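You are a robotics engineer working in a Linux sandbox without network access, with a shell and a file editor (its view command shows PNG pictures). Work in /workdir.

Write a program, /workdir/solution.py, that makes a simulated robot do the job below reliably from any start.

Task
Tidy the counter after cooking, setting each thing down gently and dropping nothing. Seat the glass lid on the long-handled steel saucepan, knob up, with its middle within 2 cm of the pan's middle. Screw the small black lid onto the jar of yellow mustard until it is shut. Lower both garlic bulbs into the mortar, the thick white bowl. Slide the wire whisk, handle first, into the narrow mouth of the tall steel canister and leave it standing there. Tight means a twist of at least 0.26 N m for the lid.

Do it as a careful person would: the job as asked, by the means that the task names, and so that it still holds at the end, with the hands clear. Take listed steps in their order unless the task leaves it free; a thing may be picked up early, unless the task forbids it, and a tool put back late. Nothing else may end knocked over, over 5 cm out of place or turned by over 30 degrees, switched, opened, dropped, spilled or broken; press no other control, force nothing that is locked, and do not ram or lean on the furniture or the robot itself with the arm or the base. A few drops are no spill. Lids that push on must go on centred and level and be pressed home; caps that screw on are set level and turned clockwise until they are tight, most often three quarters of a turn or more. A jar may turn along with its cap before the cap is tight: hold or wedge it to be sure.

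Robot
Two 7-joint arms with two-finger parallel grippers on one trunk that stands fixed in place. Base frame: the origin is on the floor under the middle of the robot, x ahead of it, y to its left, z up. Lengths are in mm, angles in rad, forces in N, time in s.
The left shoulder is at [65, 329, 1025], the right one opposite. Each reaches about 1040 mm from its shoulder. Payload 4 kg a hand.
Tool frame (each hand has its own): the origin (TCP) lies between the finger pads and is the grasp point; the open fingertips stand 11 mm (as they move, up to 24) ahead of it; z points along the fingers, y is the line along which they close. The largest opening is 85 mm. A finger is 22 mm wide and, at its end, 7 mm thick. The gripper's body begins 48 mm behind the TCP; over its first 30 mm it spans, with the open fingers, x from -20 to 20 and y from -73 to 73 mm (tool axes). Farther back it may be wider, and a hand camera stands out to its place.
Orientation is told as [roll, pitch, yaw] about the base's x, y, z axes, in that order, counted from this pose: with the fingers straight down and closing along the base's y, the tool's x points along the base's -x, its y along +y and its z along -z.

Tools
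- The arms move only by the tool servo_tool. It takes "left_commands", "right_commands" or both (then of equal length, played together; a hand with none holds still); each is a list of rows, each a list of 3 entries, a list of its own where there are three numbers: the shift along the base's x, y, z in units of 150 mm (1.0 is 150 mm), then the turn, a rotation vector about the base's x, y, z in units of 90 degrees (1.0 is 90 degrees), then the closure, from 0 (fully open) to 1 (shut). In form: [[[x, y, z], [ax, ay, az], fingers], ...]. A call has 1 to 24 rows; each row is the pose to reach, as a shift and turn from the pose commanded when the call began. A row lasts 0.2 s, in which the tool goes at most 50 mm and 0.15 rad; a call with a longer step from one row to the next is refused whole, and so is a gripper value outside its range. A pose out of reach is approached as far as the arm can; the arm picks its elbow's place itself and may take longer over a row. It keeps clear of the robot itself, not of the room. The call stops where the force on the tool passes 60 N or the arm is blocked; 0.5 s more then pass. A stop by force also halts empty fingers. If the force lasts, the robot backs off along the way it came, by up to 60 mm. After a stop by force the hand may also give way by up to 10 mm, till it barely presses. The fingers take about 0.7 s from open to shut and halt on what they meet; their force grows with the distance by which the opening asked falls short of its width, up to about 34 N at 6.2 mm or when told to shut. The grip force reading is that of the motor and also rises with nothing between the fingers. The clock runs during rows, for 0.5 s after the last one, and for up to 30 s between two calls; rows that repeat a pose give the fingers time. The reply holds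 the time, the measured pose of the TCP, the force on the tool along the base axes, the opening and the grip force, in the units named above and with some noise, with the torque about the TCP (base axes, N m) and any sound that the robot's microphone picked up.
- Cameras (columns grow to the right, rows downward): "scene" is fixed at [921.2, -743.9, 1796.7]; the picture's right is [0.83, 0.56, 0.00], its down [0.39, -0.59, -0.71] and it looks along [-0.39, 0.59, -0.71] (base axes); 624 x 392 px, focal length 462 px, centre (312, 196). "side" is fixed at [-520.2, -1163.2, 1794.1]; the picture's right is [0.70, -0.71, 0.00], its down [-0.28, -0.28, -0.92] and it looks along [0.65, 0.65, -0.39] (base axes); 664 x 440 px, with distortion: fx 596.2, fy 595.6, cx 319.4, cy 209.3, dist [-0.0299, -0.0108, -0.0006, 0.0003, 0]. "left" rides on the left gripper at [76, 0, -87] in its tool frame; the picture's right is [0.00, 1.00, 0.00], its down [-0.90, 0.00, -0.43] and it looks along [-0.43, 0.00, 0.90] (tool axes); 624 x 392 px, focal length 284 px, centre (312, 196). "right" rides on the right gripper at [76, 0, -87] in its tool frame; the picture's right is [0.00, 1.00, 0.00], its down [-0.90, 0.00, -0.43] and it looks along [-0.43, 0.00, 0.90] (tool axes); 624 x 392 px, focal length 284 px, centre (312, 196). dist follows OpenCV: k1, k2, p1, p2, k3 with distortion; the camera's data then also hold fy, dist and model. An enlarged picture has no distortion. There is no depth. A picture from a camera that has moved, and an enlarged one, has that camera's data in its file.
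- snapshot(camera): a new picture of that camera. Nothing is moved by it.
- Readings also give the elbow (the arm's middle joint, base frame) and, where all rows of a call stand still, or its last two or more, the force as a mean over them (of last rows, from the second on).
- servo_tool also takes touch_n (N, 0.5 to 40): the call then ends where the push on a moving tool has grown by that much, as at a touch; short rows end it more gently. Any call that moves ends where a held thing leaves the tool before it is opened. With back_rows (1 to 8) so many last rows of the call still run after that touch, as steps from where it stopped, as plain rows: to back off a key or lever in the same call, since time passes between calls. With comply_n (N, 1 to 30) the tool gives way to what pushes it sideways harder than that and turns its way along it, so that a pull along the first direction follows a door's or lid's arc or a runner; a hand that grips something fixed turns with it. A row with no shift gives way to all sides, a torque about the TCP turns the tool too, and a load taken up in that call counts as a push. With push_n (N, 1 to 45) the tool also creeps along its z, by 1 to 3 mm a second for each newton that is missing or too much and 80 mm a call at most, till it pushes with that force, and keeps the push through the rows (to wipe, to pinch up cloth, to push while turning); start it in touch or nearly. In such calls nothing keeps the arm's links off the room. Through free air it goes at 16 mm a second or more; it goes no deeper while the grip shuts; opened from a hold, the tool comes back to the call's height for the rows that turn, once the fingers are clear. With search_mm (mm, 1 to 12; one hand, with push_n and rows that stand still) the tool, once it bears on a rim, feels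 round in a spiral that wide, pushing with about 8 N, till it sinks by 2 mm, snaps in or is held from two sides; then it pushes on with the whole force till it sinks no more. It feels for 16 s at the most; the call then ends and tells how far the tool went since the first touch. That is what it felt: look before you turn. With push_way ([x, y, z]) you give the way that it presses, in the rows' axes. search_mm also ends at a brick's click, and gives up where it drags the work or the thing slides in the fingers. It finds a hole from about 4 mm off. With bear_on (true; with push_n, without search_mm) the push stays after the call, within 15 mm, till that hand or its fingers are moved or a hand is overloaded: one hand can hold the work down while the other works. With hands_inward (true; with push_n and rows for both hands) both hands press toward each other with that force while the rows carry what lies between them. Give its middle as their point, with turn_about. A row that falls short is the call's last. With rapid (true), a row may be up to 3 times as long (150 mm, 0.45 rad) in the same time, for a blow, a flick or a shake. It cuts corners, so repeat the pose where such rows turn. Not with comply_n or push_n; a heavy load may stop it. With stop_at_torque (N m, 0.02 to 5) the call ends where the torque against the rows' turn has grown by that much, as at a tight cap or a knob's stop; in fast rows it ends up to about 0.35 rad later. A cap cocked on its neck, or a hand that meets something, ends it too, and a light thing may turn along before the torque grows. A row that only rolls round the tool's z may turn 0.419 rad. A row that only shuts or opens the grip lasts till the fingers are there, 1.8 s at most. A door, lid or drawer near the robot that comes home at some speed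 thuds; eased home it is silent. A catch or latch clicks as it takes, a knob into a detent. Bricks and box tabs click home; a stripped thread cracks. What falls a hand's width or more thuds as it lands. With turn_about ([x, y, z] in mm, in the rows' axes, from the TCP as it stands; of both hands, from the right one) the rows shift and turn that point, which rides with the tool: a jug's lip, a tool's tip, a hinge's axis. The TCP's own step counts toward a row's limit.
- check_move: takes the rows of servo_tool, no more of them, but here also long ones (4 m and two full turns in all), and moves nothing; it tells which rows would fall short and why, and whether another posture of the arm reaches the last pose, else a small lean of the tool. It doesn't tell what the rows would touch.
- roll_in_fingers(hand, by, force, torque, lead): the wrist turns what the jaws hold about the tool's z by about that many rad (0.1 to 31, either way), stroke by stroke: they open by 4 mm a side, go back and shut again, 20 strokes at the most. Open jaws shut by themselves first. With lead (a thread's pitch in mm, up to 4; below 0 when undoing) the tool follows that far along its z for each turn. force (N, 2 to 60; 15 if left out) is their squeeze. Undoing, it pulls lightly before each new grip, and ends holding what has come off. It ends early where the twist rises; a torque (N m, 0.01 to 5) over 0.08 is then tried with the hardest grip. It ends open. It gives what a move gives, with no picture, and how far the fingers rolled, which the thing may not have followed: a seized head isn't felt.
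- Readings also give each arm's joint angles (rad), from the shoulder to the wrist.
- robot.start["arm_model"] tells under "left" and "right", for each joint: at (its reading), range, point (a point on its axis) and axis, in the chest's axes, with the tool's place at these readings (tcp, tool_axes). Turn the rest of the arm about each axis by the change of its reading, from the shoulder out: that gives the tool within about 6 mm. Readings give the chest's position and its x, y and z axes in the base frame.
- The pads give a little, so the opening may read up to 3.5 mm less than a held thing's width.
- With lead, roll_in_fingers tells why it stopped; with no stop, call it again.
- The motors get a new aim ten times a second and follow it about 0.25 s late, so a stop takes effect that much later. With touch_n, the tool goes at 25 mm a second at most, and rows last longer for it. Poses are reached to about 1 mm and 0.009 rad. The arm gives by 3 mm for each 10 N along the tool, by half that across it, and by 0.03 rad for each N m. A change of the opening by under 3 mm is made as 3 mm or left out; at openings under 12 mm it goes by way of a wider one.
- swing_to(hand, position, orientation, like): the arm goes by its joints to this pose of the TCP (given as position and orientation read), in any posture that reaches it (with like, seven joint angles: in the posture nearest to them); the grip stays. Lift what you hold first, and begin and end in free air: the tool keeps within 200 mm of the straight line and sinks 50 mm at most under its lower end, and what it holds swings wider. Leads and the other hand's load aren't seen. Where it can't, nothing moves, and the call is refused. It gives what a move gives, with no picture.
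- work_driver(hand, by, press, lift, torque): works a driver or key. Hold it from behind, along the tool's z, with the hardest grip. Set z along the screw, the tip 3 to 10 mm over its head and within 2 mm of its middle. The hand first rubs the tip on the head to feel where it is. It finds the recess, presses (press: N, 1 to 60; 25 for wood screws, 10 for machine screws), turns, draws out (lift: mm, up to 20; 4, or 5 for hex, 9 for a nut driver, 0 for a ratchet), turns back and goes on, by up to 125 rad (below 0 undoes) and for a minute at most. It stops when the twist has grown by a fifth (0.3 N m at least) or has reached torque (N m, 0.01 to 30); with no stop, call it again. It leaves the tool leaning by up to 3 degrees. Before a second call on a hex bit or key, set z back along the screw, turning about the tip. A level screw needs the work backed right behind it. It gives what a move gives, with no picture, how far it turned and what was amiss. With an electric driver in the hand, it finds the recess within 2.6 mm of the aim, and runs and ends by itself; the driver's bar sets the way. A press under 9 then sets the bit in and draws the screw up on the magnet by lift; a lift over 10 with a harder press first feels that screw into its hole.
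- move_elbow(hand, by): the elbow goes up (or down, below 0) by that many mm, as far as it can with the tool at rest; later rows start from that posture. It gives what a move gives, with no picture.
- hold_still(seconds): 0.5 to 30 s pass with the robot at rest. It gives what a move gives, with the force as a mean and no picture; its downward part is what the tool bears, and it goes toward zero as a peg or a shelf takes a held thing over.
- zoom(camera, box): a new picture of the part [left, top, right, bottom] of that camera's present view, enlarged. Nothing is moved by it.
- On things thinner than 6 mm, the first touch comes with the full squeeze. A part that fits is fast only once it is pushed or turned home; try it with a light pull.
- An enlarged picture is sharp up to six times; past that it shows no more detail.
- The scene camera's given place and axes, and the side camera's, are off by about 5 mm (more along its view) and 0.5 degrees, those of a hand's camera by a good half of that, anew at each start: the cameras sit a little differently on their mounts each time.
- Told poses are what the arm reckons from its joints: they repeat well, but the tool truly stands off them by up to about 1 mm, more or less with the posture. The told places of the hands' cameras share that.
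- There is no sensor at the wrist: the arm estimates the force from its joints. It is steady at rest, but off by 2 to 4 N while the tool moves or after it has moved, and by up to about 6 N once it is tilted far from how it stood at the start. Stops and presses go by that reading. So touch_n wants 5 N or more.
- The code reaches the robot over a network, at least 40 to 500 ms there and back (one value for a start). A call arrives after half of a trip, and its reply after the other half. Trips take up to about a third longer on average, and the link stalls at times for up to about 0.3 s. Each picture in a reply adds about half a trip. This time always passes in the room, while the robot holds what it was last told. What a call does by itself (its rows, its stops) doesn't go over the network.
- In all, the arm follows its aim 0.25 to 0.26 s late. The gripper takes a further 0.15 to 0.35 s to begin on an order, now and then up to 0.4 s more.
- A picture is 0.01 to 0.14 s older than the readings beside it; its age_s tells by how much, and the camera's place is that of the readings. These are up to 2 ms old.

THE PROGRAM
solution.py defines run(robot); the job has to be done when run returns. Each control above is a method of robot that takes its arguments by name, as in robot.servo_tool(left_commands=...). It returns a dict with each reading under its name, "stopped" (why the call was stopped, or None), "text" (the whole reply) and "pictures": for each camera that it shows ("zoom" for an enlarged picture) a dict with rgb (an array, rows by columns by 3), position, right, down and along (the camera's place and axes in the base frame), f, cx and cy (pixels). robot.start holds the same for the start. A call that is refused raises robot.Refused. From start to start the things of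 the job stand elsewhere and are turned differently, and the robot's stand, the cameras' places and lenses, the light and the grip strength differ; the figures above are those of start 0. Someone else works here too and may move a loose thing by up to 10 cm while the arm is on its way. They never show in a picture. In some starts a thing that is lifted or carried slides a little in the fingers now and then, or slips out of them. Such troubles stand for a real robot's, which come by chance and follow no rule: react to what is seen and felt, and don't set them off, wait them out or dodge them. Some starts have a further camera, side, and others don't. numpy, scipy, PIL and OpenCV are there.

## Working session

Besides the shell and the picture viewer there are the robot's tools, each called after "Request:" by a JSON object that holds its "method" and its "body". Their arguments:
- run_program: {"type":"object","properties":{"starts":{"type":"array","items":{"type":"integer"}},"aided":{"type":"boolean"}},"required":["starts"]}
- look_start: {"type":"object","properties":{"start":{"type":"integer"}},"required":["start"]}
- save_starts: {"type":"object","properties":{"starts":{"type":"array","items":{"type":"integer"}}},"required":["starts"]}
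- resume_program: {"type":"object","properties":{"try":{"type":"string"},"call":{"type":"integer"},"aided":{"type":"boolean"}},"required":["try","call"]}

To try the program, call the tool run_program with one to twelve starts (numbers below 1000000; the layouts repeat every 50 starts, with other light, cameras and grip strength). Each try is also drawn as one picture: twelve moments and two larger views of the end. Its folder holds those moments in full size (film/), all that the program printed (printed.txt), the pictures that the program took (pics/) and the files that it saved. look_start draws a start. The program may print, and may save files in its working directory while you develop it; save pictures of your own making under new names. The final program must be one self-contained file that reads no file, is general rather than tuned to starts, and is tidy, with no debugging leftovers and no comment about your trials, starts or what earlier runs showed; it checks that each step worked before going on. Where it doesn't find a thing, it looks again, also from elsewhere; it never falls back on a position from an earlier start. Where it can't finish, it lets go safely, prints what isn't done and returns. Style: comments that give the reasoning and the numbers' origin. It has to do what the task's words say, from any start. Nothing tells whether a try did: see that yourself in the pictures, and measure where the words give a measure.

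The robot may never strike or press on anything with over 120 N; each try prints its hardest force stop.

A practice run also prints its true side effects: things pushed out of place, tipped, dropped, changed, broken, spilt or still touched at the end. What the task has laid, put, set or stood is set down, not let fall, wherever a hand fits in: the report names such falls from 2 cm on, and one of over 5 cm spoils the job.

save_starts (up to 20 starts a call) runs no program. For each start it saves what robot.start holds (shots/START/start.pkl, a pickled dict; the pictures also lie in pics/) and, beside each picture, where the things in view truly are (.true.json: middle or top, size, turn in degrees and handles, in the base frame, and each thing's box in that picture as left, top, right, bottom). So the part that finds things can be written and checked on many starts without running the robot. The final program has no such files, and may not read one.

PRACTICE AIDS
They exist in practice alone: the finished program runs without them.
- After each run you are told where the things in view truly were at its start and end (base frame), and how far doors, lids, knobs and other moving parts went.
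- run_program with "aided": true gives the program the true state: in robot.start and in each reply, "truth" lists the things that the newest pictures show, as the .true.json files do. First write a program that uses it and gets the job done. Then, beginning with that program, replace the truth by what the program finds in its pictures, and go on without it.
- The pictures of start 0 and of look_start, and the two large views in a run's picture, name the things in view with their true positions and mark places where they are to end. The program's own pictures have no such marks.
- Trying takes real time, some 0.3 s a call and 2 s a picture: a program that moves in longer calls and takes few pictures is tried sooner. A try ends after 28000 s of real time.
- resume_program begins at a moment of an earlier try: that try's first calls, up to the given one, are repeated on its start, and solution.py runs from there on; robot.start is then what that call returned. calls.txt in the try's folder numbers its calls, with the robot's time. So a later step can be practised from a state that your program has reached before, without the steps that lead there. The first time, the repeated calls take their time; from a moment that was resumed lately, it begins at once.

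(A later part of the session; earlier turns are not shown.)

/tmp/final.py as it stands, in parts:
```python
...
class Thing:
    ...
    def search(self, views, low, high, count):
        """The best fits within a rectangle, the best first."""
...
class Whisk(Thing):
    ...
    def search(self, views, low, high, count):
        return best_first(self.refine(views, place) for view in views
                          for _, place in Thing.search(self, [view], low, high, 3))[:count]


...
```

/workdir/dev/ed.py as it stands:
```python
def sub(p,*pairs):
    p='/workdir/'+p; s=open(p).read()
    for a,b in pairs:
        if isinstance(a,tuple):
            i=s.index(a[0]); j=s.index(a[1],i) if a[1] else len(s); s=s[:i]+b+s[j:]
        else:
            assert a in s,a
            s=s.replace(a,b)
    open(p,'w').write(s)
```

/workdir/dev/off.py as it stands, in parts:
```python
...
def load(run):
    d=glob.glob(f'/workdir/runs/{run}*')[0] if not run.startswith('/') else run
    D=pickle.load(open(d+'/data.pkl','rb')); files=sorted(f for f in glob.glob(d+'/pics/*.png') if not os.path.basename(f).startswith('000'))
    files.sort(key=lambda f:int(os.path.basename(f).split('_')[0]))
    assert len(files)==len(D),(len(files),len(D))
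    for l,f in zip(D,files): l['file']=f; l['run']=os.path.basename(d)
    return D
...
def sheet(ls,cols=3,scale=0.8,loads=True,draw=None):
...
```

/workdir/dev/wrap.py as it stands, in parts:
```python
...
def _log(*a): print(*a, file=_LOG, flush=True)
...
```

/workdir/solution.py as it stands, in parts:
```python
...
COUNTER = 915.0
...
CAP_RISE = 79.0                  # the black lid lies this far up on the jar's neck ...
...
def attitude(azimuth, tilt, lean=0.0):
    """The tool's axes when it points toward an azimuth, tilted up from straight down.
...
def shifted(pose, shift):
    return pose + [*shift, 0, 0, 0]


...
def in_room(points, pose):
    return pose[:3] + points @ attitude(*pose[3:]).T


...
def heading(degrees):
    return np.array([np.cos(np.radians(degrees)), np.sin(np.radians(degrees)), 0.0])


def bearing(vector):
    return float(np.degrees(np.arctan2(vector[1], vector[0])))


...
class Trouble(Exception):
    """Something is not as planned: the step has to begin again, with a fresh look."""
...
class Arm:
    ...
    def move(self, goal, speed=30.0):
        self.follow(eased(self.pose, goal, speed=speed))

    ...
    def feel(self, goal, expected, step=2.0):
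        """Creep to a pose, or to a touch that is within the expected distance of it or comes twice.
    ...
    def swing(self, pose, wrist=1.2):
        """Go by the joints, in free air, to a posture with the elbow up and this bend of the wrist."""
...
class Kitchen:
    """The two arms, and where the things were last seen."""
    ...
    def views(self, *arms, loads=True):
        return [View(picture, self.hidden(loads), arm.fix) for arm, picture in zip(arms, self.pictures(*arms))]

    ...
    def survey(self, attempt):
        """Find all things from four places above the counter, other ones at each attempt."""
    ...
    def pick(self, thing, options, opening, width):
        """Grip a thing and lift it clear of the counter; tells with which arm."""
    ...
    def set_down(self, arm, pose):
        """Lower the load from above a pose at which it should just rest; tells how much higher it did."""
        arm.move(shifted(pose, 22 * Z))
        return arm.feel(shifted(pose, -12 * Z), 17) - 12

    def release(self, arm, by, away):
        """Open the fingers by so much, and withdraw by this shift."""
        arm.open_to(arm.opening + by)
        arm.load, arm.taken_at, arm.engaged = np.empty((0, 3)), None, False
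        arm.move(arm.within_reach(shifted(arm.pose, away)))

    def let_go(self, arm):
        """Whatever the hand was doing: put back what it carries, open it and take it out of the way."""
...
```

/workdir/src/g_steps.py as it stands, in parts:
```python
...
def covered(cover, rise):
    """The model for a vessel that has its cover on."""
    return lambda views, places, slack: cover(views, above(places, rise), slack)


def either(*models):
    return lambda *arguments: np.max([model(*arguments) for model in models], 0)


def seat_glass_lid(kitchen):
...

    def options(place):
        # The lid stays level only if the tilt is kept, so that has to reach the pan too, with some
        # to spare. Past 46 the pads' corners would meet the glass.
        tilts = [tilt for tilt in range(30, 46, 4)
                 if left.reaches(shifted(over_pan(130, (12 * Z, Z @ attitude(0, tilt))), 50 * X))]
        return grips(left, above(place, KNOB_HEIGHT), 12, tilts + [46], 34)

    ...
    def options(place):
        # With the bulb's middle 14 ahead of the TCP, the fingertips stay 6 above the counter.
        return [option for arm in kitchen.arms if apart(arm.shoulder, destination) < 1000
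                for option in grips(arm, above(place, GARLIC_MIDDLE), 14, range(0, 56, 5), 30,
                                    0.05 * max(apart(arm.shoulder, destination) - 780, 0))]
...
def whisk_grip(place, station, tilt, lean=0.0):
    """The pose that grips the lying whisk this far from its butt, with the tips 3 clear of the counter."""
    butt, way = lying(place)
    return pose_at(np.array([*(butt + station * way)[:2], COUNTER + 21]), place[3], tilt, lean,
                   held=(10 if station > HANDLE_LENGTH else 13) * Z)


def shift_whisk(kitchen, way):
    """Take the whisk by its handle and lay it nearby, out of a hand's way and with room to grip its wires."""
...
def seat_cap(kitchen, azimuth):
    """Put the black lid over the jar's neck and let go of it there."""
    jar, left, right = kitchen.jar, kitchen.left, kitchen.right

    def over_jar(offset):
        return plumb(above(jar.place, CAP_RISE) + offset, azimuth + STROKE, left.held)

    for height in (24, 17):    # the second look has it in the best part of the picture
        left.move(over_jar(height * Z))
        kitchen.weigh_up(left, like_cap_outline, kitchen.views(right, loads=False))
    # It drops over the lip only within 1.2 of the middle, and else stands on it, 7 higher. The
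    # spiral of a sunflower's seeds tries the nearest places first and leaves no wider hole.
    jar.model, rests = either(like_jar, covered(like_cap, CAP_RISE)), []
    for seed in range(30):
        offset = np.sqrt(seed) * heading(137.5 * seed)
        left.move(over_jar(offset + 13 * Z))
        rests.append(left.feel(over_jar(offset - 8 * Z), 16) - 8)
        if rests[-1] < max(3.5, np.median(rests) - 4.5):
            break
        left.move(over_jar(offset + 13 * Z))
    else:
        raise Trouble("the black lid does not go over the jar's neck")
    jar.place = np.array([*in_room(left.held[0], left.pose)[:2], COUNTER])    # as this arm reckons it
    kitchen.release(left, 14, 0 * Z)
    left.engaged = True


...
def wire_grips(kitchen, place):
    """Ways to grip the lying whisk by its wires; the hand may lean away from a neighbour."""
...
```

```bash
cd /workdir; grep -h -B3 "TROUBLE.*left the tool" runs/*/log.txt /dev/null | head -0; for f in $(grep -l "left the tool" runs/*/log.txt); do echo "== $f"; grep -B2 -m2 "STOP.*left the tool" $f | grep -v PIC | sed 's/ servo / /; s/F\[[^]]*\] q\[[^]]*\]//; s/STOP.*/STOP/' | cut -c1-150; done; tail -5 runs/024_start10/calls.txt; sed -n 221,224p runs/024_start10/calls.txt | cut -c1-300
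```

```text
== runs/016_start0/log.txt
35 t78 L pick>grip>feel>creep [576.1 200.9 977.3 -14.1 33.8 -0.2] w66.5    
36 t80 L seat_glass_lid>pick>grip>open_to [575.9 200.5 977.3 -14.1 33.8 -0.2] w40.8    
37 t83 L seat_glass_lid>pick>move [575.8 201.4 999.6 -14.2 33.6 0.0] w0.0  STOP
== runs/017_start4/log.txt
244 t525 L pick>grip>feel>creep [554.5 299.7 946.4 -3.7 30.3 0.0] w68.3    
245 t527 L lower_bulb>pick>grip>open_to [554.7 300.3 948.7 -3.3 30.6 0.0] w45.9    
246 t529 L stow_garlic>lower_bulb>pick>move [556.0 300.5 973.4 -3.4 31.0 -0.1] w0.0  STOP
== runs/017_start9/log.txt
178 t385 R insert_whisk>pick>grip>open_to [713.7 -70.5 946.3 2.0 10.1 0.0] w37.6    
179 t387 R sheathe_whisk>insert_whisk>pick>move [714.5 -70.4 966.2 2.0 10.0 0.0] w37.6    ('[-69 0 2]', 86) 
180 t389 R sheathe_whisk>insert_whisk>travel [668.5 -90.0 1092.9 2.0 10.2 0.1] w0.0  STOP
== runs/018_start6/log.txt
27 t70 L pick>grip>feel>creep [632.6 260.9 976.4 -6.9 37.8 -0.1] w66.4    
28 t72 L seat_glass_lid>pick>grip>open_to [632.5 260.6 976.5 -7.0 37.9 -0.1] w40.3    
29 t75 L seat_glass_lid>pick>move [633.2 261.6 999.1 -7.0 38.2 -0.1] w0.0  STOP
== runs/020_start8/log.txt
32 t87 L seat_glass_lid>pick>grip>open_to [633.3 309.6 976.3 -1.8 38.2 0.1] w40.9    
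33 t89 L seat_glass_lid>pick>move [633.3 310.1 997.3 -1.8 38.2 0.1] w40.9    ('[-15 -0 30]', 0) 
34 t91 L seat_glass_lid>travel [632.9 309.8 1077.6 -1.7 38.4 0.1] w4.4  STOP
== runs/022_start10/log.txt
594 t1282 R insert_whisk>pick>grip>open_to [826.7 -120.5 945.6 0.2 24.9 -0.0] w37.2    
595 t1283 R sheathe_whisk>insert_whisk>pick>move [827.1 -120.7 974.5 0.3 25.5 0.1] w11.2    ('[-67 0 15]', 86) 
596 t1284 R sheathe_whisk>insert_whisk>travel [815.5 -124.6 999.2 0.2 25.1 0.0] w0.0  STOP
== runs/024_start10/log.txt
219 t460 R sheathe_whisk>insert_whisk>pick>move [812.4 -121.3 966.0 1.8 20.2 0.4] w37.5    ('[-69 -0 6]', 86) 
220 t466 R sheathe_whisk>insert_whisk>travel [733.5 -265.3 1268.2 19.6 60.3 -0.1] w36.0    ('[-65 -0 7]', 46) 
221 t467 R sheathe_whisk>insert_whisk>travel [699.0 -328.3 1303.5 27.3 78.0 -0.2] w0.0  STOP
== runs/024_start13/log.txt
31 t85 L seat_glass_lid>pick>grip>open_to [534.4 310.4 976.9 -2.4 34.0 0.1] w40.9    
32 t87 L seat_glass_lid>pick>move [534.1 310.8 996.6 -2.4 33.9 0.1] w40.9    ('[-13 1 30]', 0) 
33 t89 L seat_glass_lid>travel [534.2 310.5 1063.9 -2.4 34.0 0.1] w0.0  STOP
366 772.1 s servo_tool
367 772.9 s servo_tool
368 774.0 s hold_still
369 775.1 s hold_still
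370 776.2 s hold_still
221 467.4 s servo_tool
222 468.5 s hold_still
223 469.6 s hold_still
224 470.8 s servo_tool
```

View /workdir/runs/024_start10/film.png

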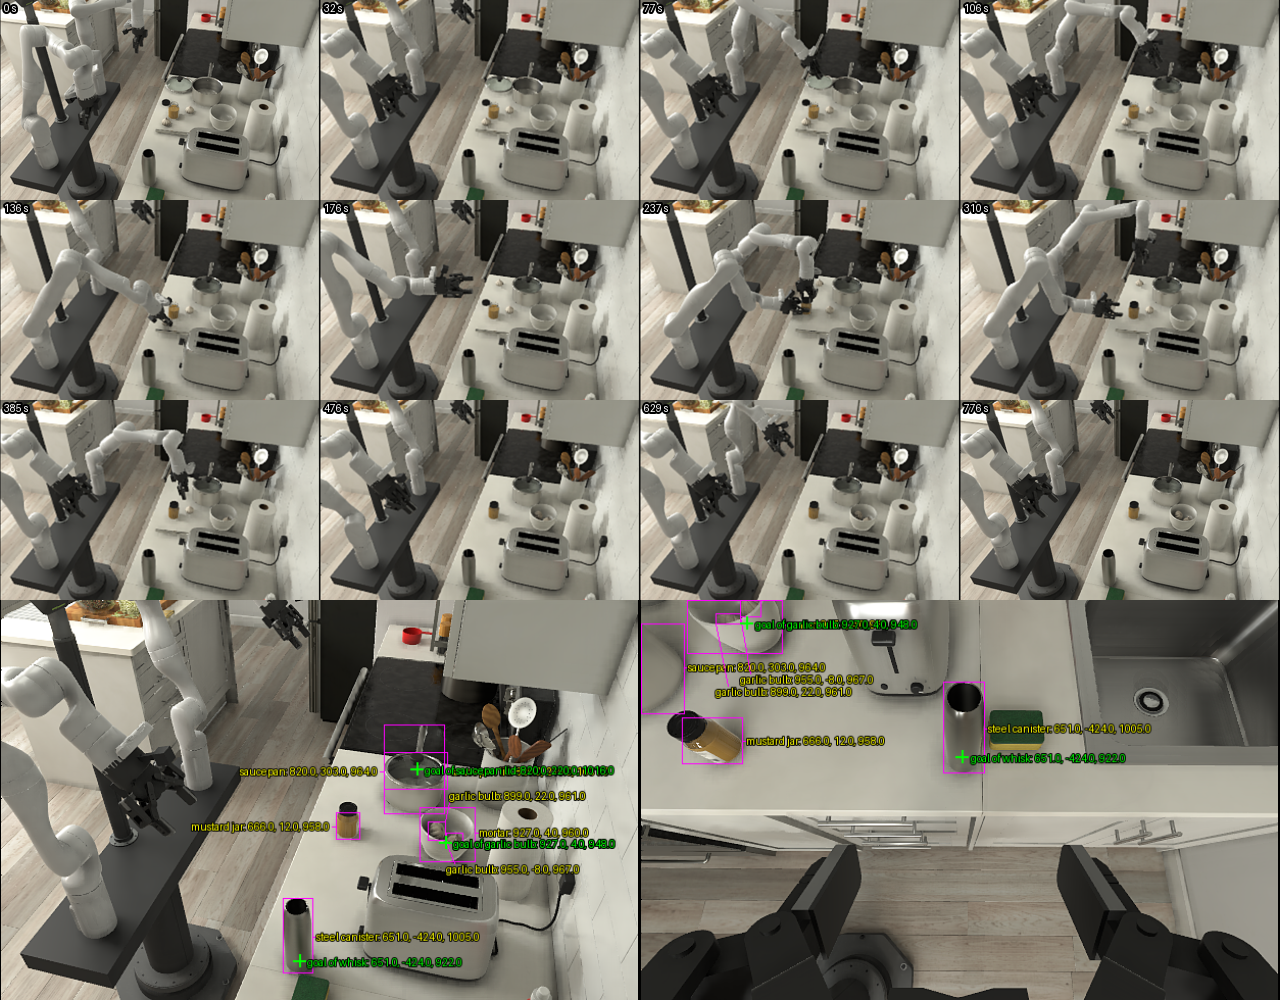

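```bash
cd /workdir; for f in $(ls runs/0{18,20,22,24}*/log.txt); do python3 - $f <<'E'
import sys,re
out=[];on=False
for l in open(sys.argv[1]):
    if 'insert_whisk>pick>move' in l: on=True; out.append('| tilt '+re.search(r'\[([^]]*)\]',l).group(1).split()[4])
    if on and ' R ' in l and ('pick>move' in l or 'insert_whisk>travel' in l or 'goes_in>move' in l):
        w=re.search(r' w([\d.]+)',l).group(1); h=re.search(r"\('\[([^]]*)\]'",l)
        s=w+(':'+h.group(1).replace(' ',',') if h else '')
        if s!=out[-1]: out.append(s)
    if 'release' in l: on=False
print(sys.argv[1][5:-8],' '.join(out)[:190])
E
done
```

```text
018_start1 
018_start2 | tilt 39.8 39.2:-54,3,-32 39.2:-55,3,-32 39.2:-54,3,-32
018_start3 | tilt 15.4 37.2:-65,0,-4 37.2:-65,0,-5 37.2:-67,0,-4
018_start4 | tilt 20.1 38.3:-65,5,-10 38.3:-66,5,-10 38.3:-66,5,-11
018_start5 | tilt 9.8 38.1:-69,0,2 38.1:-69,2,2 38.1:-69,1,2
018_start6 | tilt 20.2 38.0:-65,1,-10 38.0:-65,1,-9
018_start7 | tilt 24.9 37.7:-61,1,-15 37.7:-62,1,-15 35.6:-58,0,-12
018_start9 | tilt 10.3 38.0:-69,2,1 34.0:-60,1,5 34.4:-60,-0,5
020_start8 | tilt 19.8 37.2:-63,-0,-9 37.2:-64,0,-9 37.2:-63,0,-9
022_start10 | tilt 20.0 37.2:-63,4,-9 37.2:-63,3,-9 37.2:-62,3,-9 | tilt 19.9 37.5:-64,1,-9 37.5:-64,0,-9 37.5:-63,0,-9 | tilt 24.7 37.5:-61,0,-13 37.5:-61,-0,-13 34.7:-55,-0,-9 | tilt 25.5 11.2:-67,0,1
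022_start11 | tilt 15.1 38.4:-68,1,-3 38.4:-67,0,-3 38.4:-68,0,-2
022_start12 | tilt 15.0 36.8:-65,1,-3 36.8:-64,1,-4 36.8:-65,1,-3
022_start13 | tilt 10.1 35.5:-63,-2,3 35.5:-65,-2,2 35.5:-65,-3,1
022_start14 | tilt 15.1 37.2:-69,-1,-4 37.2:-69,-0,-5 37.6:-67,0,-7
022_start15 | tilt 14.9 36.7:-64,1,-4 36.7:-64,1,-3
022_start16 | tilt 10.2 37.5:-68,1,2 34.7:-62,0,5 35.2:-62,0,5 | tilt 10.1 38.0:-69,-0,1 38.0:-70,1,1 | tilt 10.0 37.5:-69,-0,2 36.1:-65,-0,4 36.1:-65,0,4
022_start17 | tilt 24.7 37.6:-63,1,-14 37.6:-62,-0,-15
022_start18 
022_start19 | tilt 10.3 38.4:-67,-1,2 38.4:-67,0,2 38.4:-67,-1,1
024_start10 | tilt 20.2 37.5:-69,-0,6 36.0:-65,-0,7 0.0
024_start13 | tilt 10.1 36.9:-66,3,3 36.9:-67,3,3 36.9:-67,2,2 36.9:-67,2,3
024_start14 | tilt 14.8 36.8:-67,0,-3 36.8:-67,0,-4 36.8:-66,2,-7 36.8:-66,1,-7 36.8:-65,1,-6
024_start16 | tilt 9.9 37.5:-69,-1,1 35.6:-63,-0,4 35.6:-64,-0,4 35.6:-63,-0,5
024_start18 
024_start19 | tilt 10.2 37.6:-65,3,2 37.6:-66,2,2 36.0:-65,0,0 36.0:-64,0,0
```

```bash
cd /workdir; n=$(grep -B1 TROUBLE runs/024_start18/log.txt | head -1 | cut -d' ' -f1); grep -n -m1 -A28 TROUBLE runs/024_start18/log.txt | cut -d: -f2- | sed 's/ servo / /; s/F\[[^]]*\] q\[[^]]*\]//' | cut -c1-170; echo; grep -E "HOLD|HANG like_cap|jar\[|close_jar>grip>open_to|R servo.*close_jar>move|seat_cap>release" runs/024_start14/log.txt | sed 's/ servo / /; s/F\[[^]]*\] q\[[^]]*\]//' | cut -c1-230; grep "seat_cap>feel" runs/024_start14/log.txt | awk '{print $1,$6,$7,$8}' | tr '\n' ';' | cut -c1-3000
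```

```text
   TROUBLE ('there is no room to grip the whisk',) sheathe_whisk>insert_whisk>best_grip>_ti
179-182 t410 R shift_whisk>pick>grip>travel [593.3 -124.1 1047.2 1.6 9.8 0.2] w84.8    
180-183 t411 R shift_whisk>pick>grip>open_to [593.2 -124.1 1047.7 1.6 9.9 0.2] w43.9    
181-185 PIC right has_moved>look>views>pictures 
182-       whisk[640 -127 3]0.71[-7.8 -4.1]
183-186 t414 R pick>grip>travel>move [583.5 -130.0 1046.7 2.7 10.1 0.0] w43.9    
184-187 t415 R shift_whisk>pick>grip>open_to [583.7 -130.0 1046.7 2.7 10.1 -0.1] w43.9    
185-189 PIC right has_moved>look>views>pictures 
186-       whisk[632 -128 2]0.63[-15.6 -4.8]
187-190 t418 R shift_whisk>pick>grip>move [524.4 -132.5 998.3 2.7 10.1 -0.1] w43.9    
188-192 PIC right has_moved>look>views>pictures 
189-       
190-194 PIC right has_moved>look>views>pictures 
191-       
192-   TROUBLE ('the whisk is not where it seemed to be',) pick>grip>has_moved>_ti
193-197 t429 R let_go>park>travel [430.0 -419.5 1285.3 -0.1 41.8 0.1] w43.9    
194-198 t430 R let_go>park>open_to [430.1 -419.5 1285.1 -0.1 41.8 0.1] w85.0    
195-199 t433 L survey>travel [570.0 339.8 1290.6 0.0 41.9 0.0] w85.0    
196-201 PIC left survey>pictures 
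197-202 t438 L survey>travel [570.9 99.9 1289.3 -9.9 41.9 0.3] w85.0    
198-204 PIC left survey>pictures 
199-205 t444 L survey>travel>park>travel [429.8 420.1 1285.1 -0.3 42.2 -0.2] w85.0    
200-206 t445 L survey>travel>park>open_to [430.0 420.0 1284.9 -0.3 42.2 -0.2] w85.0    
201-207 t449 R survey>travel [569.9 -79.8 1289.6 9.8 42.0 0.1] w85.0    
202-209 PIC right survey>pictures 
203-210 t454 R survey>travel [569.9 -320.3 1290.1 -0.0 42.0 -0.3] w85.0    
204-212 PIC right survey>pictures 
205-213 t466 R survey>inspect>travel [687.8 -35.3 1132.8 25.2 25.1 -0.2] w85.0    
206-215 PIC right has_moved>look>views>pictures 

       glass lid[572 260]0.89[-0.2 0.2] black lid[550 59]0.91[0.2 -1.0] jar[622 58]0.78[0.8 0.2] garlic[664 -37]0.49[-0.5 0.2]
       saucepan[774 172]0.61[3.8 2.2] jar[622 58]0.99[0.8 0.2] mortar[889 -55]0.76[8.0 -1.0] garlic[664 -37]1.13[-0.5 0.2]
       black lid[550 59]0.83[0.2 -1.0] jar[621 58]1.09[-0.2 0.0] garlic[664 -37]1.06[-0.5 0.2] garlic[640 -290]0.59[0.5 0.2]
   HOLD (25, '[0 0 0]')
       black lid[550 61]0.78[0.2 0.8] jar[621 58]0.93[-0.2 0.0]
       black lid[551 60]0.76[1.2 0.5] jar[621 58]0.92[-0.2 0.0]
68 t159 R close_jar>grip>open_to [525.9 14.2 985.8 25.2 75.1 0.5] w80.4    
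       jar[624 61]0.64[2.8 2.8] garlic[664 -37]0.57[-0.5 0.2]
       jar[629 62]0.72[7.8 3.8] garlic[664 -37]0.66[-0.5 0.2]
76 t170 R close_jar>grip>open_to [621.7 58.4 959.3 24.8 74.8 0.0] w59.2    
77 t171 R close_jar>move [621.7 58.4 959.3 24.8 74.8 0.0] w59.2    
   HANG like_cap_outline 0.65 [0.2 -0.0 23.3] [0.000 0.000 -1.000] -> [-0.8 0.0 19.7] [0.017 -0.002 -1.000] tilt 0.9 centre [620.7 58.2 1027.5] [([620.0, 58.0, 1024.0], 0)]
   HANG like_cap_outline 0.66 [-0.8 0.0 19.7] [0.017 -0.002 -1.000] -> [-1.1 -0.0 19.7] [0.023 0.002 -1.000] tilt 0.8 centre [621.4 57.9 1017.8] [([621.0, 58.0, 1014.0], 1)]
234 t401 R close_jar>move [621.4 58.2 959.4 24.9 74.6 0.1] w59.2    
       black lid[552 60]0.83[1.5 0.5] jar[620 58]1.10[-0.7 -0.3] garlic[665 -37]1.04[-0.2 0.0] garlic[640 -291]0.66[-0.5 -0.8]
   HOLD (25, '[0 0 0]')
       black lid[551 61]0.84[1.0 0.8] jar[620 58]0.90[-0.7 -0.3]
       black lid[550 60]0.74[0.5 0.5] jar[620 58]0.92[-0.7 -0.3]
286 t526 R close_jar>grip>open_to [525.6 14.0 984.6 24.7 74.7 -0.2] w80.4    
       jar[628 62]0.61[7.3 3.7] garlic[665 -37]0.55[-0.2 0.0]
       jar[629 61]0.72[7.8 3.5] garlic[665 -37]0.58[-0.2 0.0]
294 t537 R close_jar>grip>open_to [621.6 58.5 959.1 25.1 75.3 0.1] w59.2    
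295 t538 R close_jar>move [621.6 58.5 959.1 25.1 75.3 0.1] w59.2    
   HANG like_cap_outline 0.63 [-0.0 0.0 22.5] [0.005 0.003 -1.000] -> [-0.4 0.2 18.9] [0.038 -0.010 -0.999] tilt 2.1 centre [621.5 58.6 1027.1] [([621.0, 59.0, 1024.0], 0)]
   HANG like_cap_outline 0.63 [-0.4 0.2 18.9] [0.038 -0.010 -0.999] -> [-0.7 0.0 18.7] [0.050 0.006 -0.999] tilt 1.0 centre [620.3 58.2 1017.6] [([620.0, 59.0, 1014.0], 2)]
326 t583 L close_jar>seat_cap>release>open_to [618.7 58.3 1016.8 65.7 2.8 0.0] w64.5    ('[0 1 16]', 0) 
327 t584 L close_jar>seat_cap>release>move [618.7 58.3 1016.6 65.7 2.8 0.0] w64.5    
345 t651 R close_jar>move [621.2 58.6 959.1 25.1 75.2 0.1] w59.2    
       jar[620 58]0.83[-0.8 -0.1] garlic[668 -36]1.14[3.5 0.5]
       jar[620 58]0.75[-0.8 -0.1] garlic[667 -37]1.11[2.2 -0.2]
89 [620.9 58.3 1017.7;92 [620.7 59.1 1017.7;95 [621.1 57.3 1023.9;96 [620.8 57.3 1027.7;97 [620.5 57.1 1024.0;100 [622.5 60.3 1024.5;101 [621.9 59.1 1028.1;102 [621.9 59.4 1024.1;105 [619.7 59.1 1017.7;108 [622.9 58.2 1024.2;109 [623.9 58.6 1028.0;110 [623.4 58.4 1024.3;113 [620.6 61.0 1024.1;114 [620.2 61.2 1027.9;115 [620.7 60.9 1024.1;118 [619.5 56.5 1024.2;119 [619.6 55.7 1027.6;120 [619.5 56.0 1024.4;123 [624.5 59.4 1024.3;124 [624.4 59.6 1027.9;125 [624.1 60.0 1024.3;128 [618.7 59.9 1024.0;129 [617.3 60.1 1026.9;130 [618.4 59.7 1024.2;133 [622.7 56.2 1024.3;134 [622.1 55.3 1027.9;135 [622.3 55.6 1024.2;138 [622.9 61.8 1024.1;139 [623.3 62.9 1027.6;140 [622.8 62.8 1024.2;143 [618.5 56.8 1024.4;144 [618.1 56.9 1027.9;145 [618.0 56.9 1024.2;148 [624.8 58.4 1024.2;149 [625.0 58.8 1028.5;150 [624.9 59.0 1024.3;153 [619.3 61.7 1023.9;154 [619.4 61.9 1028.2;155 [619.8 62.0 1023.9;158 [620.6 55.3 1024.3;159 [620.3 55.1 1028.6;160 [620.4 55.1 1024.3;163 [624.9 61.4 1024.2;164 [624.8 61.6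 1028.1;165 [624.8 61.4 1024.2;168 [617.8 59.3 1023.9;169 [617.0 58.8 1027.7;170 [617.1 59.2 1023.8;173 [624.5 55.6 1024.2;174 [623.8 56.2 1028.0;175 [624.0 56.5 1024.2;178 [621.1 62.7 1024.0;179 [621.1 62.6 1027.8;180 [620.7 63.5 1024.1;183 [618.6 55.1 1024.4;184 [619.0 55.2 1028.2;185 [617.9 54.6 1024.2;188 [626.7 59.5 1024.3;189 [626.4 59.4 1027.8;190 [626.3 60.1 1024.0;193 [617.7 61.8 1024.3;194 [617.3 62.2 1028.3;195 [617.4 62.2 1024.1;198 [622.6 54.5 1024.0;199 [623.2 54.0 1028.6;200 [623.1 54.1 1024.2;203 [624.3 62.7 1024.0;204 [623.5 63.4 1028.1;205 [622.7 63.4 1024.2;208 [616.5 56.9 1024.2;209 [616.8 58.3 1028.5;210 [616.7 58.2 1024.2;213 [625.8 56.9 1024.1;214 [626.3 57.1 1027.4;215 [626.3 57.0 1024.0;218 [619.5 63.4 1024.2;219 [619.0 63.2 1027.7;220 [619.5 63.1 1024.0;223 [620.0 54.0 1024.1;224 [619.0 54.3 1028.1;225 [618.7 54.2 1024.3;228 [625.6 61.7 1024.3;229 [626.8 62.0 1028.0;230 [626.9 61.6 1024.2;307 [621.0 57.9 1024.2;308 [621.3 57.7 1028.3;309 [620.8 58.2 1023.5;312 [620.0 58.1 1016.7;315 [620.0 56.3 1023.4;316 [621.3 56.0 1027.0;317 [620.2 56.4 1023.2;320 [621.5 58.8 1023.3;321 [621.8 59.1 1027.3;322 [621.5 59.2 1023.3;325 [619.1 57.8 1016.9;
```

```bash
cd /workdir; python3 - <<'E'
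import sys; sys.path.insert(0,'dev')
from ed import sub
sub('src/g_steps.py',
('''    def options(place):
        return [(0.03 * abs(station - 110) + 0.12 * abs(tilt - 10), right, whisk_grip(place, station, tilt))
                for station in (50, 80, 110, 140) for tilt in range(-20, 31, 10)]
''','''    def options(place):    # with less tilt, the wires would be out of the picture
        return [(0.05 * abs(station - 130) + 0.12 * abs(tilt - 35), right, whisk_grip(place, station, tilt))
                for station in (90, 110, 130, 150) for tilt in range(25, 51, 5)]
'''),
(('''    # It drops over the lip only within 1.2''','''    else:
        raise Trouble("the black lid does not go over'''),'''    # It drops over the lip only within 1.2 of the middle, and else stands on it, 6.5 higher. The
    # picture doesn't give its height well enough to tell which, so it is first set on the lip on
    # purpose. Then the spiral of a sunflower's seeds tries the nearest places first.
    jar.model, rests = either(like_jar, covered(like_cap, CAP_RISE)), []
    for offset in [4 * heading(azimuth + 90)] + [np.sqrt(seed) * heading(137.5 * seed) for seed in range(30)]:
        left.move(over_jar(offset + 14 * Z))
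        rests.append(left.feel(over_jar(offset - 8 * Z), 20))
        if rests[-1] < np.median(rests[:-1] or 0) - 4:
            break
        left.move(over_jar(offset + 14 * Z))
'''))
E
cat > dev/x_whisk.py <<'E'

def _run(robot):
    K = Kitchen(robot); R = K.right
    for a in K.arms: a.swing(a.home)
    K.survey(0)
    try: shift_whisk(K, np.empty((0, 3)))
    except Trouble: K.let_go(R); K.survey(1)
    for up in (0, 7, 11, 15):
        try:
            _log('UP', up)
            K.pick(K.whisk, lambda place: [(c, a, shifted(p, up * Z)) for c, a, p in wire_grips(K, place)], 62, 36)
            place = in_room(R.held[0], R.taken_at); way = attitude(*R.taken_at[3:]) @ R.held[1]
            _log('HELD', list(R.held[0]), list(R.held[1]))
            K.views(R, loads=False)
            R.move(shifted(R.pose, 25 * Z)); K.views(R, loads=False)
            if up == 0:
                R.move(shifted(R.pose, 180 * Z)); K.views(R, loads=False)
            pose = R.taken_at
            K.set_down(R, pose); K.release(R, 24, 100 * Z)
            K.whisk.place = np.array([*(place + 147 * way)[:2], COUNTER, bearing(way)])
        except Trouble:
            K.let_go(R); K.survey(1)
E
cat src/[a-z]_*.py dev/wrap.py dev/x_whisk.py > solution.py
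```

```text
(no output)
```

Request:
{"method": "run_program", "body": {"starts": [18,10,57,69], "aided": true}}

```text
start 18: the program ran to its end; ended at 234 s after 128 calls; force stops 0; side effects: none; picture: runs/025_start18/film.png
truly, at the start (base frame, mm): saucepan lid middle [540.0, 310.0, 944.0], turned -90.0 degrees; saucepan middle [720.0, 303.0, 964.0], turned 90.0 degrees; mustard jar middle [600.0, 140.0, 958.0], turned -90.0 degrees; garlic bulb middle [591.0, -51.0, 937.0], turned 99.0 degrees; mortar middle [743.0, -8.0, 960.0], turned 78.0 degrees; garlic bulb middle [480.0, -40.0, 937.0], turned 84.0 degrees; whisk middle [648.0, -123.0, 932.0], turned 101.0 degrees; steel canister middle [545.0, -341.0, 1005.0], turned -88.0 degrees; lid middle [500.0, 110.0, 921.0], turned -90.0 degrees; toaster browning dial middle [672.0, -340.0, 953.0], turned to 100.0 degrees (shut 0.0, open 250.0); sponge middle [600.0, -520.0, 931.0]; toaster cancel button middle [675.0, -280.0, 953.0], slid to -0.0 (shut 0.0, open 2.0); toaster lever middle [781.0, -310.0, 1041.0], slid to -0.0 (shut 0.0, open 76.0)
truly, at the end (base frame, mm): saucepan lid middle [540.0, 310.0, 944.0], turned -90.0 degrees; saucepan middle [720.0, 303.0, 964.0], turned 90.0 degrees; mustard jar middle [600.0, 140.0, 958.0], turned -90.0 degrees; garlic bulb middle [591.0, -51.0, 937.0], turned 99.0 degrees; mortar middle [743.0, -8.0, 960.0], turned 78.0 degrees; garlic bulb middle [480.0, -40.0, 937.0], turned 84.0 degrees; whisk middle [638.0, -144.0, 932.0], turned 100.0 degrees; steel canister middle [545.0, -341.0, 1005.0], turned -88.0 degrees; toaster cancel button middle [675.0, -280.0, 953.0], slid to -0.0 (shut 0.0, open 2.0); toaster lever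 middle [781.0, -310.0, 1041.0], slid to -0.0 (shut 0.0, open 76.0); toaster middle [812.0, -310.0, 1010.0], turned -90.0 degrees; toaster browning dial middle [672.0, -340.0, 953.0], turned to 100.0 degrees (shut 0.0, open 250.0); top counter drawer middle [707.0, -221.0, 785.0], slid to 0.0 (shut 0.0, open 495.0); kitchen roll middle [990.0, -80.0, 1030.0], turned -90.0 degrees; lid middle [500.0, 110.0, 921.0], turned -90.0 degrees; toaster cord middle [1021.0, -230.0, 945.0]
truly, parts that move: toaster browning dial turns from 0 (shut) to 250 (open) degrees: 100 at the start, 100 to 100 on the way, 100 at the end; toaster cancel button slides from 0 (shut) to 2 (open) mm: -0 at the start, -0 to -0 on the way, -0 at the end; toaster lever slides from 0 (shut) to 76 (open) mm: -0 at the start, -0 to -0 on the way, -0 at the end; top counter drawer slides from 0 (shut) to 495 (open) mm: 0 at the start, 0 to 0 on the way, 0 at the end; second counter drawer slides from 0 (shut) to 495 (open) mm: 0 at the start, 0 to 0 on the way, 0 at the end

start 10: the program ran to its end; ended at 277 s after 137 calls; force stops 0; side effects: none; picture: runs/025_start10/film.png
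truly, at the start (base frame, mm): saucepan lid middle [640.0, 310.0, 944.0], turned -90.0 degrees; saucepan middle [820.0, 303.0, 964.0], turned 90.0 degrees; mustard jar middle [666.0, 12.0, 958.0], turned 179.0 degrees; garlic bulb middle [641.0, -61.0, 937.0], turned -100.0 degrees; mortar middle [927.0, 4.0, 960.0], turned -20.0 degrees; garlic bulb middle [747.0, 68.0, 937.0], turned -11.0 degrees; whisk middle [748.0, -123.0, 932.0], turned 101.0 degrees; steel canister middle [651.0, -424.0, 1005.0], turned -169.0 degrees; lid middle [600.0, 110.0, 921.0], turned -90.0 degrees; sponge middle [700.0, -520.0, 931.0]; toaster browning dial middle [772.0, -340.0, 953.0], turned to 100.0 degrees (shut 0.0, open 250.0)
truly, at the end (base frame, mm): saucepan lid middle [640.0, 310.0, 944.0], turned -90.0 degrees; saucepan middle [820.0, 303.0, 964.0], turned 90.0 degrees; mustard jar middle [666.0, 12.0, 958.0], turned 179.0 degrees; garlic bulb middle [641.0, -61.0, 937.0], turned -100.0 degrees; mortar middle [927.0, 4.0, 960.0], turned -20.0 degrees; garlic bulb middle [747.0, 68.0, 937.0], turned -11.0 degrees; whisk middle [698.0, -168.0, 932.0], turned 129.0 degrees; steel canister middle [651.0, -424.0, 1005.0], turned -169.0 degrees; toaster cancel button middle [775.0, -280.0, 953.0], slid to -0.0 (shut 0.0, open 2.0); toaster lever middle [881.0, -310.0, 1041.0], slid to -0.0 (shut 0.0, open 76.0); toaster browning dial middle [772.0, -340.0, 953.0], turned to 100.0 degrees (shut 0.0, open 250.0); toaster middle [912.0, -310.0, 1010.0], turned -90.0 degrees; top counter drawer middle [807.0, -221.0, 785.0], slid to 0.0 (shut 0.0, open 495.0); lid middle [600.0, 110.0, 921.0], turned -90.0 degrees; kitchen roll middle [1090.0, -80.0, 1030.0], turned -90.0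 degrees; toaster cord middle [1121.0, -230.0, 945.0]
truly, parts that move: toaster browning dial turns from 0 (shut) to 250 (open) degrees: 100 at the start, 100 to 100 on the way, 100 at the end; toaster cancel button slides from 0 (shut) to 2 (open) mm: -0 at the start, -0 to -0 on the way, -0 at the end; toaster lever slides from 0 (shut) to 76 (open) mm: -0 at the start, -0 to -0 on the way, -0 at the end; top counter drawer slides from 0 (shut) to 495 (open) mm: 0 at the start, 0 to 0 on the way, 0 at the end; second counter drawer slides from 0 (shut) to 495 (open) mm: 0 at the start, 0 to 0 on the way, 0 at the end

start 57: the program ran to its end; ended at 301 s after 161 calls; force stops 0; side effects: none; picture: runs/025_start57/film.png
truly, at the start (base frame, mm): saucepan lid middle [640.0, 360.0, 944.0], turned -90.0 degrees; saucepan middle [820.0, 353.0, 964.0], turned 90.0 degrees; mustard jar middle [700.0, 190.0, 958.0], turned -90.0 degrees; garlic bulb middle [612.0, -149.0, 937.0], turned 5.0 degrees; mortar middle [922.0, 58.0, 960.0], turned 170.0 degrees; garlic bulb middle [712.0, -8.0, 937.0], turned -32.0 degrees; whisk middle [748.0, -73.0, 932.0], turned 101.0 degrees; steel canister middle [657.0, -285.0, 1005.0], turned -112.0 degrees; lid middle [600.0, 160.0, 921.0], turned -90.0 degrees; sponge middle [700.0, -470.0, 931.0]; toaster browning dial middle [772.0, -290.0, 953.0], turned to 100.0 degrees (shut 0.0, open 250.0)
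truly, at the end (base frame, mm): saucepan lid middle [640.0, 360.0, 944.0], turned -90.0 degrees; saucepan middle [820.0, 353.0, 964.0], turned 90.0 degrees; mustard jar middle [700.0, 190.0, 958.0], turned -90.0 degrees; garlic bulb middle [612.0, -149.0, 937.0], turned 5.0 degrees; mortar middle [922.0, 58.0, 960.0], turned 170.0 degrees; garlic bulb middle [712.0, -8.0, 937.0], turned -32.0 degrees; whisk middle [640.0, -47.0, 932.0], turned 42.0 degrees; steel canister middle [657.0, -285.0, 1005.0], turned -112.0 degrees; toaster cancel button middle [775.0, -230.0, 953.0], slid to -0.0 (shut 0.0, open 2.0); toaster browning dial middle [772.0, -290.0, 953.0], turned to 100.0 degrees (shut 0.0, open 250.0); toaster lever middle [881.0, -260.0, 1041.0], slid to -0.0 (shut 0.0, open 76.0); toaster middle [912.0, -260.0, 1010.0], turned -90.0 degrees; lid middle [600.0, 160.0, 921.0], turned -90.0 degrees; top counter drawer middle [807.0, -171.0, 785.0], slid to 0.0 (shut 0.0, open 495.0); sponge middle [700.0, -470.0, 931.0]; kitchen roll middle [1090.0, -30.0, 1030.0], turned -90.0 degrees
truly, parts that move: toaster browning dial turns from 0 (shut) to 250 (open) degrees: 100 at the start, 100 to 100 on the way, 100 at the end; toaster cancel button slides from 0 (shut) to 2 (open) mm: -0 at the start, -0 to -0 on the way, -0 at the end; toaster lever slides from 0 (shut) to 76 (open) mm: -0 at the start, -0 to -0 on the way, -0 at the end; top counter drawer slides from 0 (shut) to 495 (open) mm: 0 at the start, 0 to 0 on the way, 0 at the end; second counter drawer slides from 0 (shut) to 495 (open) mm: 0 at the start, 0 to 0 on the way, 0 at the end

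start 69: the program ran to its end; ended at 295 s after 140 calls; force stops 0; side effects: none; picture: runs/025_start69/film.png
truly, at the start (base frame, mm): saucepan lid middle [540.0, 310.0, 944.0], turned -90.0 degrees; saucepan middle [720.0, 303.0, 964.0], turned 90.0 degrees; mustard jar middle [600.0, 140.0, 958.0], turned -90.0 degrees; garlic bulb middle [552.0, -56.0, 937.0], turned -40.0 degrees; mortar middle [719.0, 14.0, 960.0], turned -77.0 degrees; garlic bulb middle [473.0, -52.0, 937.0], turned -25.0 degrees; whisk middle [648.0, -123.0, 932.0], turned 101.0 degrees; steel canister middle [579.0, -379.0, 1005.0], turned 161.0 degrees; lid middle [500.0, 110.0, 921.0], turned -90.0 degrees; toaster browning dial middle [672.0, -340.0, 953.0], turned to 100.0 degrees (shut 0.0, open 250.0); sponge middle [600.0, -520.0, 931.0]; toaster cancel button middle [675.0, -280.0, 953.0], slid to -0.0 (shut 0.0, open 2.0); toaster lever middle [781.0, -310.0, 1041.0], slid to -0.0 (shut 0.0, open 76.0)
truly, at the end (base frame, mm): saucepan lid middle [540.0, 310.0, 944.0], turned -90.0 degrees; saucepan middle [720.0, 303.0, 964.0], turned 90.0 degrees; mustard jar middle [600.0, 140.0, 958.0], turned -90.0 degrees; garlic bulb middle [552.0, -56.0, 937.0], turned -40.0 degrees; mortar middle [719.0, 14.0, 960.0], turned -77.0 degrees; garlic bulb middle [473.0, -52.0, 937.0], turned -25.0 degrees; whisk middle [610.0, -144.0, 932.0], turned 116.0 degrees; steel canister middle [579.0, -379.0, 1005.0], turned 161.0 degrees; toaster cancel button middle [675.0, -280.0, 953.0], slid to -0.0 (shut 0.0, open 2.0); toaster lever middle [781.0, -310.0, 1041.0], slid to -0.0 (shut 0.0, open 76.0); toaster browning dial middle [672.0, -340.0, 953.0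], turned to 100.0 degrees (shut 0.0, open 250.0); toaster middle [812.0, -310.0, 1010.0], turned -90.0 degrees; top counter drawer middle [707.0, -221.0, 785.0], slid to 0.0 (shut 0.0, open 495.0); lid middle [500.0, 110.0, 921.0], turned -90.0 degrees; kitchen roll middle [990.0, -80.0, 1030.0], turned -90.0 degrees; toaster cord middle [1021.0, -230.0, 945.0]
truly, parts that move: toaster browning dial turns from 0 (shut) to 250 (open) degrees: 100 at the start, 100 to 100 on the way, 100 at the end; toaster cancel button slides from 0 (shut) to 2 (open) mm: -0 at the start, -0 to -0 on the way, -0 at the end; toaster lever slides from 0 (shut) to 76 (open) mm: -0 at the start, -0 to -0 on the way, -0 at the end; top counter drawer slides from 0 (shut) to 495 (open) mm: 0 at the start, 0 to 0 on the way, 0 at the end; second counter drawer slides from 0 (shut) to 495 (open) mm: 0 at the start, 0 to 0 on the way, 0 at the end
```

```bash
cd /workdir; for s in 18 10 57 69; do echo == $s; grep -E "^UP|TROUBLE|Error|rests|PIC right.*whisk|grip>open_to.*w[0-3]" runs/025_start$s/log.txt | sed 's/ servo / /; s/F\[[^]]*\] q\[[^]]*\]//; s/PIC right views>pictures//; s/PIC right _run>views>pictures//' | cut -c1-110 | tr '\n' ' ' | tr -s ' '; echo; done; python3 - <<'E'
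exec(open('/workdir/dev/off.py').read())
L=[l for s in (18,57) for l in load(f'025_start{s}') if len(l['arms']['right']['load'])]
print(len(L)); sheet([L[i] for i in (0,2,5,7,9,13)],loads=False,scale=0.75)
E
```

```text
== 18
34 t80 R shift_whisk>pick>grip>open_to [558.9 -130.1 946.9 3.1 35.0 -0.1] w14.9 rests -0.2 UP 0 55 t119 R pick>grip>open_to [698.3 -143.0 946.0 1.1 19.7 0.2] w37.0 58 [('whisk', '[-63 0 -8]', 86)] 61 [('whisk', '[-63 -0 -8]', 86)] 64 [('whisk', '[-63 -0 -8]', 86)] rests 0.1 UP 7 78 t156 R pick>grip>open_to [698.8 -143.9 951.3 0.9 24.9 -0.5] w37.6 81 [('whisk', '[-64 -1 -8]', 86)] 84 [('whisk', '[-65 -1 -9]', 86)] rests 0.2 UP 11 98 t187 R pick>grip>open_to [697.4 -143.3 956.6 -1.3 25.1 -0.2] w37.3 101 [('whisk', '[-65 2 -3]', 86)] 104 [('whisk', '[-65 3 -3]', 86)] rests 0.3 UP 15 118 t218 R pick>grip>open_to [699.2 -143.8 959.7 0.9 24.6 -0.3] w37.6 121 [('whisk', '[-68 -0 -0]', 86)] 124 [('whisk', '[-68 -0 -1]', 86)] rests -0.0 
== 10
26 t74 R shift_whisk>pick>grip>open_to [700.4 -125.5 946.5 2.9 35.0 -0.2] w15.2 rests -0.2 UP 0 43 t109 R pick>grip>open_to [750.1 -132.8 946.4 33.5 14.6 0.1] w36.9 46 [('whisk', '[-66 -5 -3]', 86)] 49 [('whisk', '[-66 -5 -3]', 86)] TROUBLE ('the right hand did not get there: out of reach',) move>_ti UP 7 87 t203 R pick>grip>open_to [751.0 -134.5 953.1 33.2 15.2 0.0] w37.5 90 [('whisk', '[-68 -5 3]', 86)] 93 [('whisk', '[-67 -4 4]', 86)] rests 0.0 UP 11 107 t233 R pick>grip>open_to [752.6 -136.1 957.5 32.8 15.2 0.1] w37.5 110 [('whisk', '[-68 -5 8]', 86)] 113 [('whisk', '[-69 -5 8]', 86)] rests -0.1 UP 15 127 t262 R pick>grip>open_to [754.1 -137.2 960.8 32.5 15.2 -0.1] w37.5 130 [('whisk', '[-70 -5 11]', 86)] 133 [('whisk', '[-70 -5 11]', 86)] rests 0.1 
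== 57
46 t96 R shift_whisk>pick>grip>open_to [668.0 -80.9 946.9 2.1 34.8 0.2] w15.2 rests 0.3 UP 0 71 t138 R pick>grip>open_to [672.0 -103.7 945.8 -55.5 15.4 0.0] w37.6 74 [('whisk', '[-67 -4 -5]', 86)] 77 [('whisk', '[-67 -4 -4]', 86)] TROUBLE ('the right hand did not get there: out of reach',) move>_ti UP 7 111 t230 R pick>grip>open_to [672.3 -101.0 952.6 -59.0 15.0 -0.1] w36.9 114 [('whisk', '[-67 2 3]', 86)] 117 [('whisk', '[-67 2 3]', 86)] rests 0.1 UP 11 131 t258 R pick>grip>open_to [673.4 -101.2 957.0 -58.5 14.9 0.3] w37.2 134 [('whisk', '[-68 1 7]', 86)] 137 [('whisk', '[-68 1 8]', 86)] rests -0.1 UP 15 151 t286 R pick>grip>open_to [675.0 -101.1 960.7 -59.8 20.0 0.2] w38.0 154 [('whisk', '[-70 3 5]', 86)] 157 [('whisk', '[-70 3 5]', 86)] rests -0.1 
== 69
29 t74 R shift_whisk>pick>grip>open_to [602.9 -119.8 947.0 -0.0 35.3 0.1] w14.7 rests 0.0 UP 0 46 t110 R pick>grip>open_to [669.8 -121.6 946.2 20.2 9.9 0.0] w36.5 49 [('whisk', '[-65 -4 2]', 86)] 52 [('whisk', '[-66 -3 3]', 86)] TROUBLE ('the right hand did not get there: out of reach',) move>_ti TROUBLE ('the right hand did not get there: out of reach',) let_go>travel>_ti UP 7 90 t220 R pick>grip>open_to [671.2 -123.9 952.9 19.9 10.1 0.0] w37.1 93 [('whisk', '[-68 -4 9]', 86)] 96 [('whisk', '[-68 -4 9]', 86)] rests 0.1 UP 11 110 t249 R pick>grip>open_to [671.5 -125.3 956.8 19.5 9.9 0.1] w37.1 113 [('whisk', '[-68 -3 13]', 86)] 116 [('whisk', '[-68 -3 13]', 86)] rests -0.1 UP 15 130 t280 R pick>grip>open_to [671.4 -127.4 961.4 19.5 9.9 0.0] w36.8 133 [('whisk', '[-68 -4 17]', 86)] 136 [('whisk', '[-68 -4 18]', 86)] rests -0.1 
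17
```

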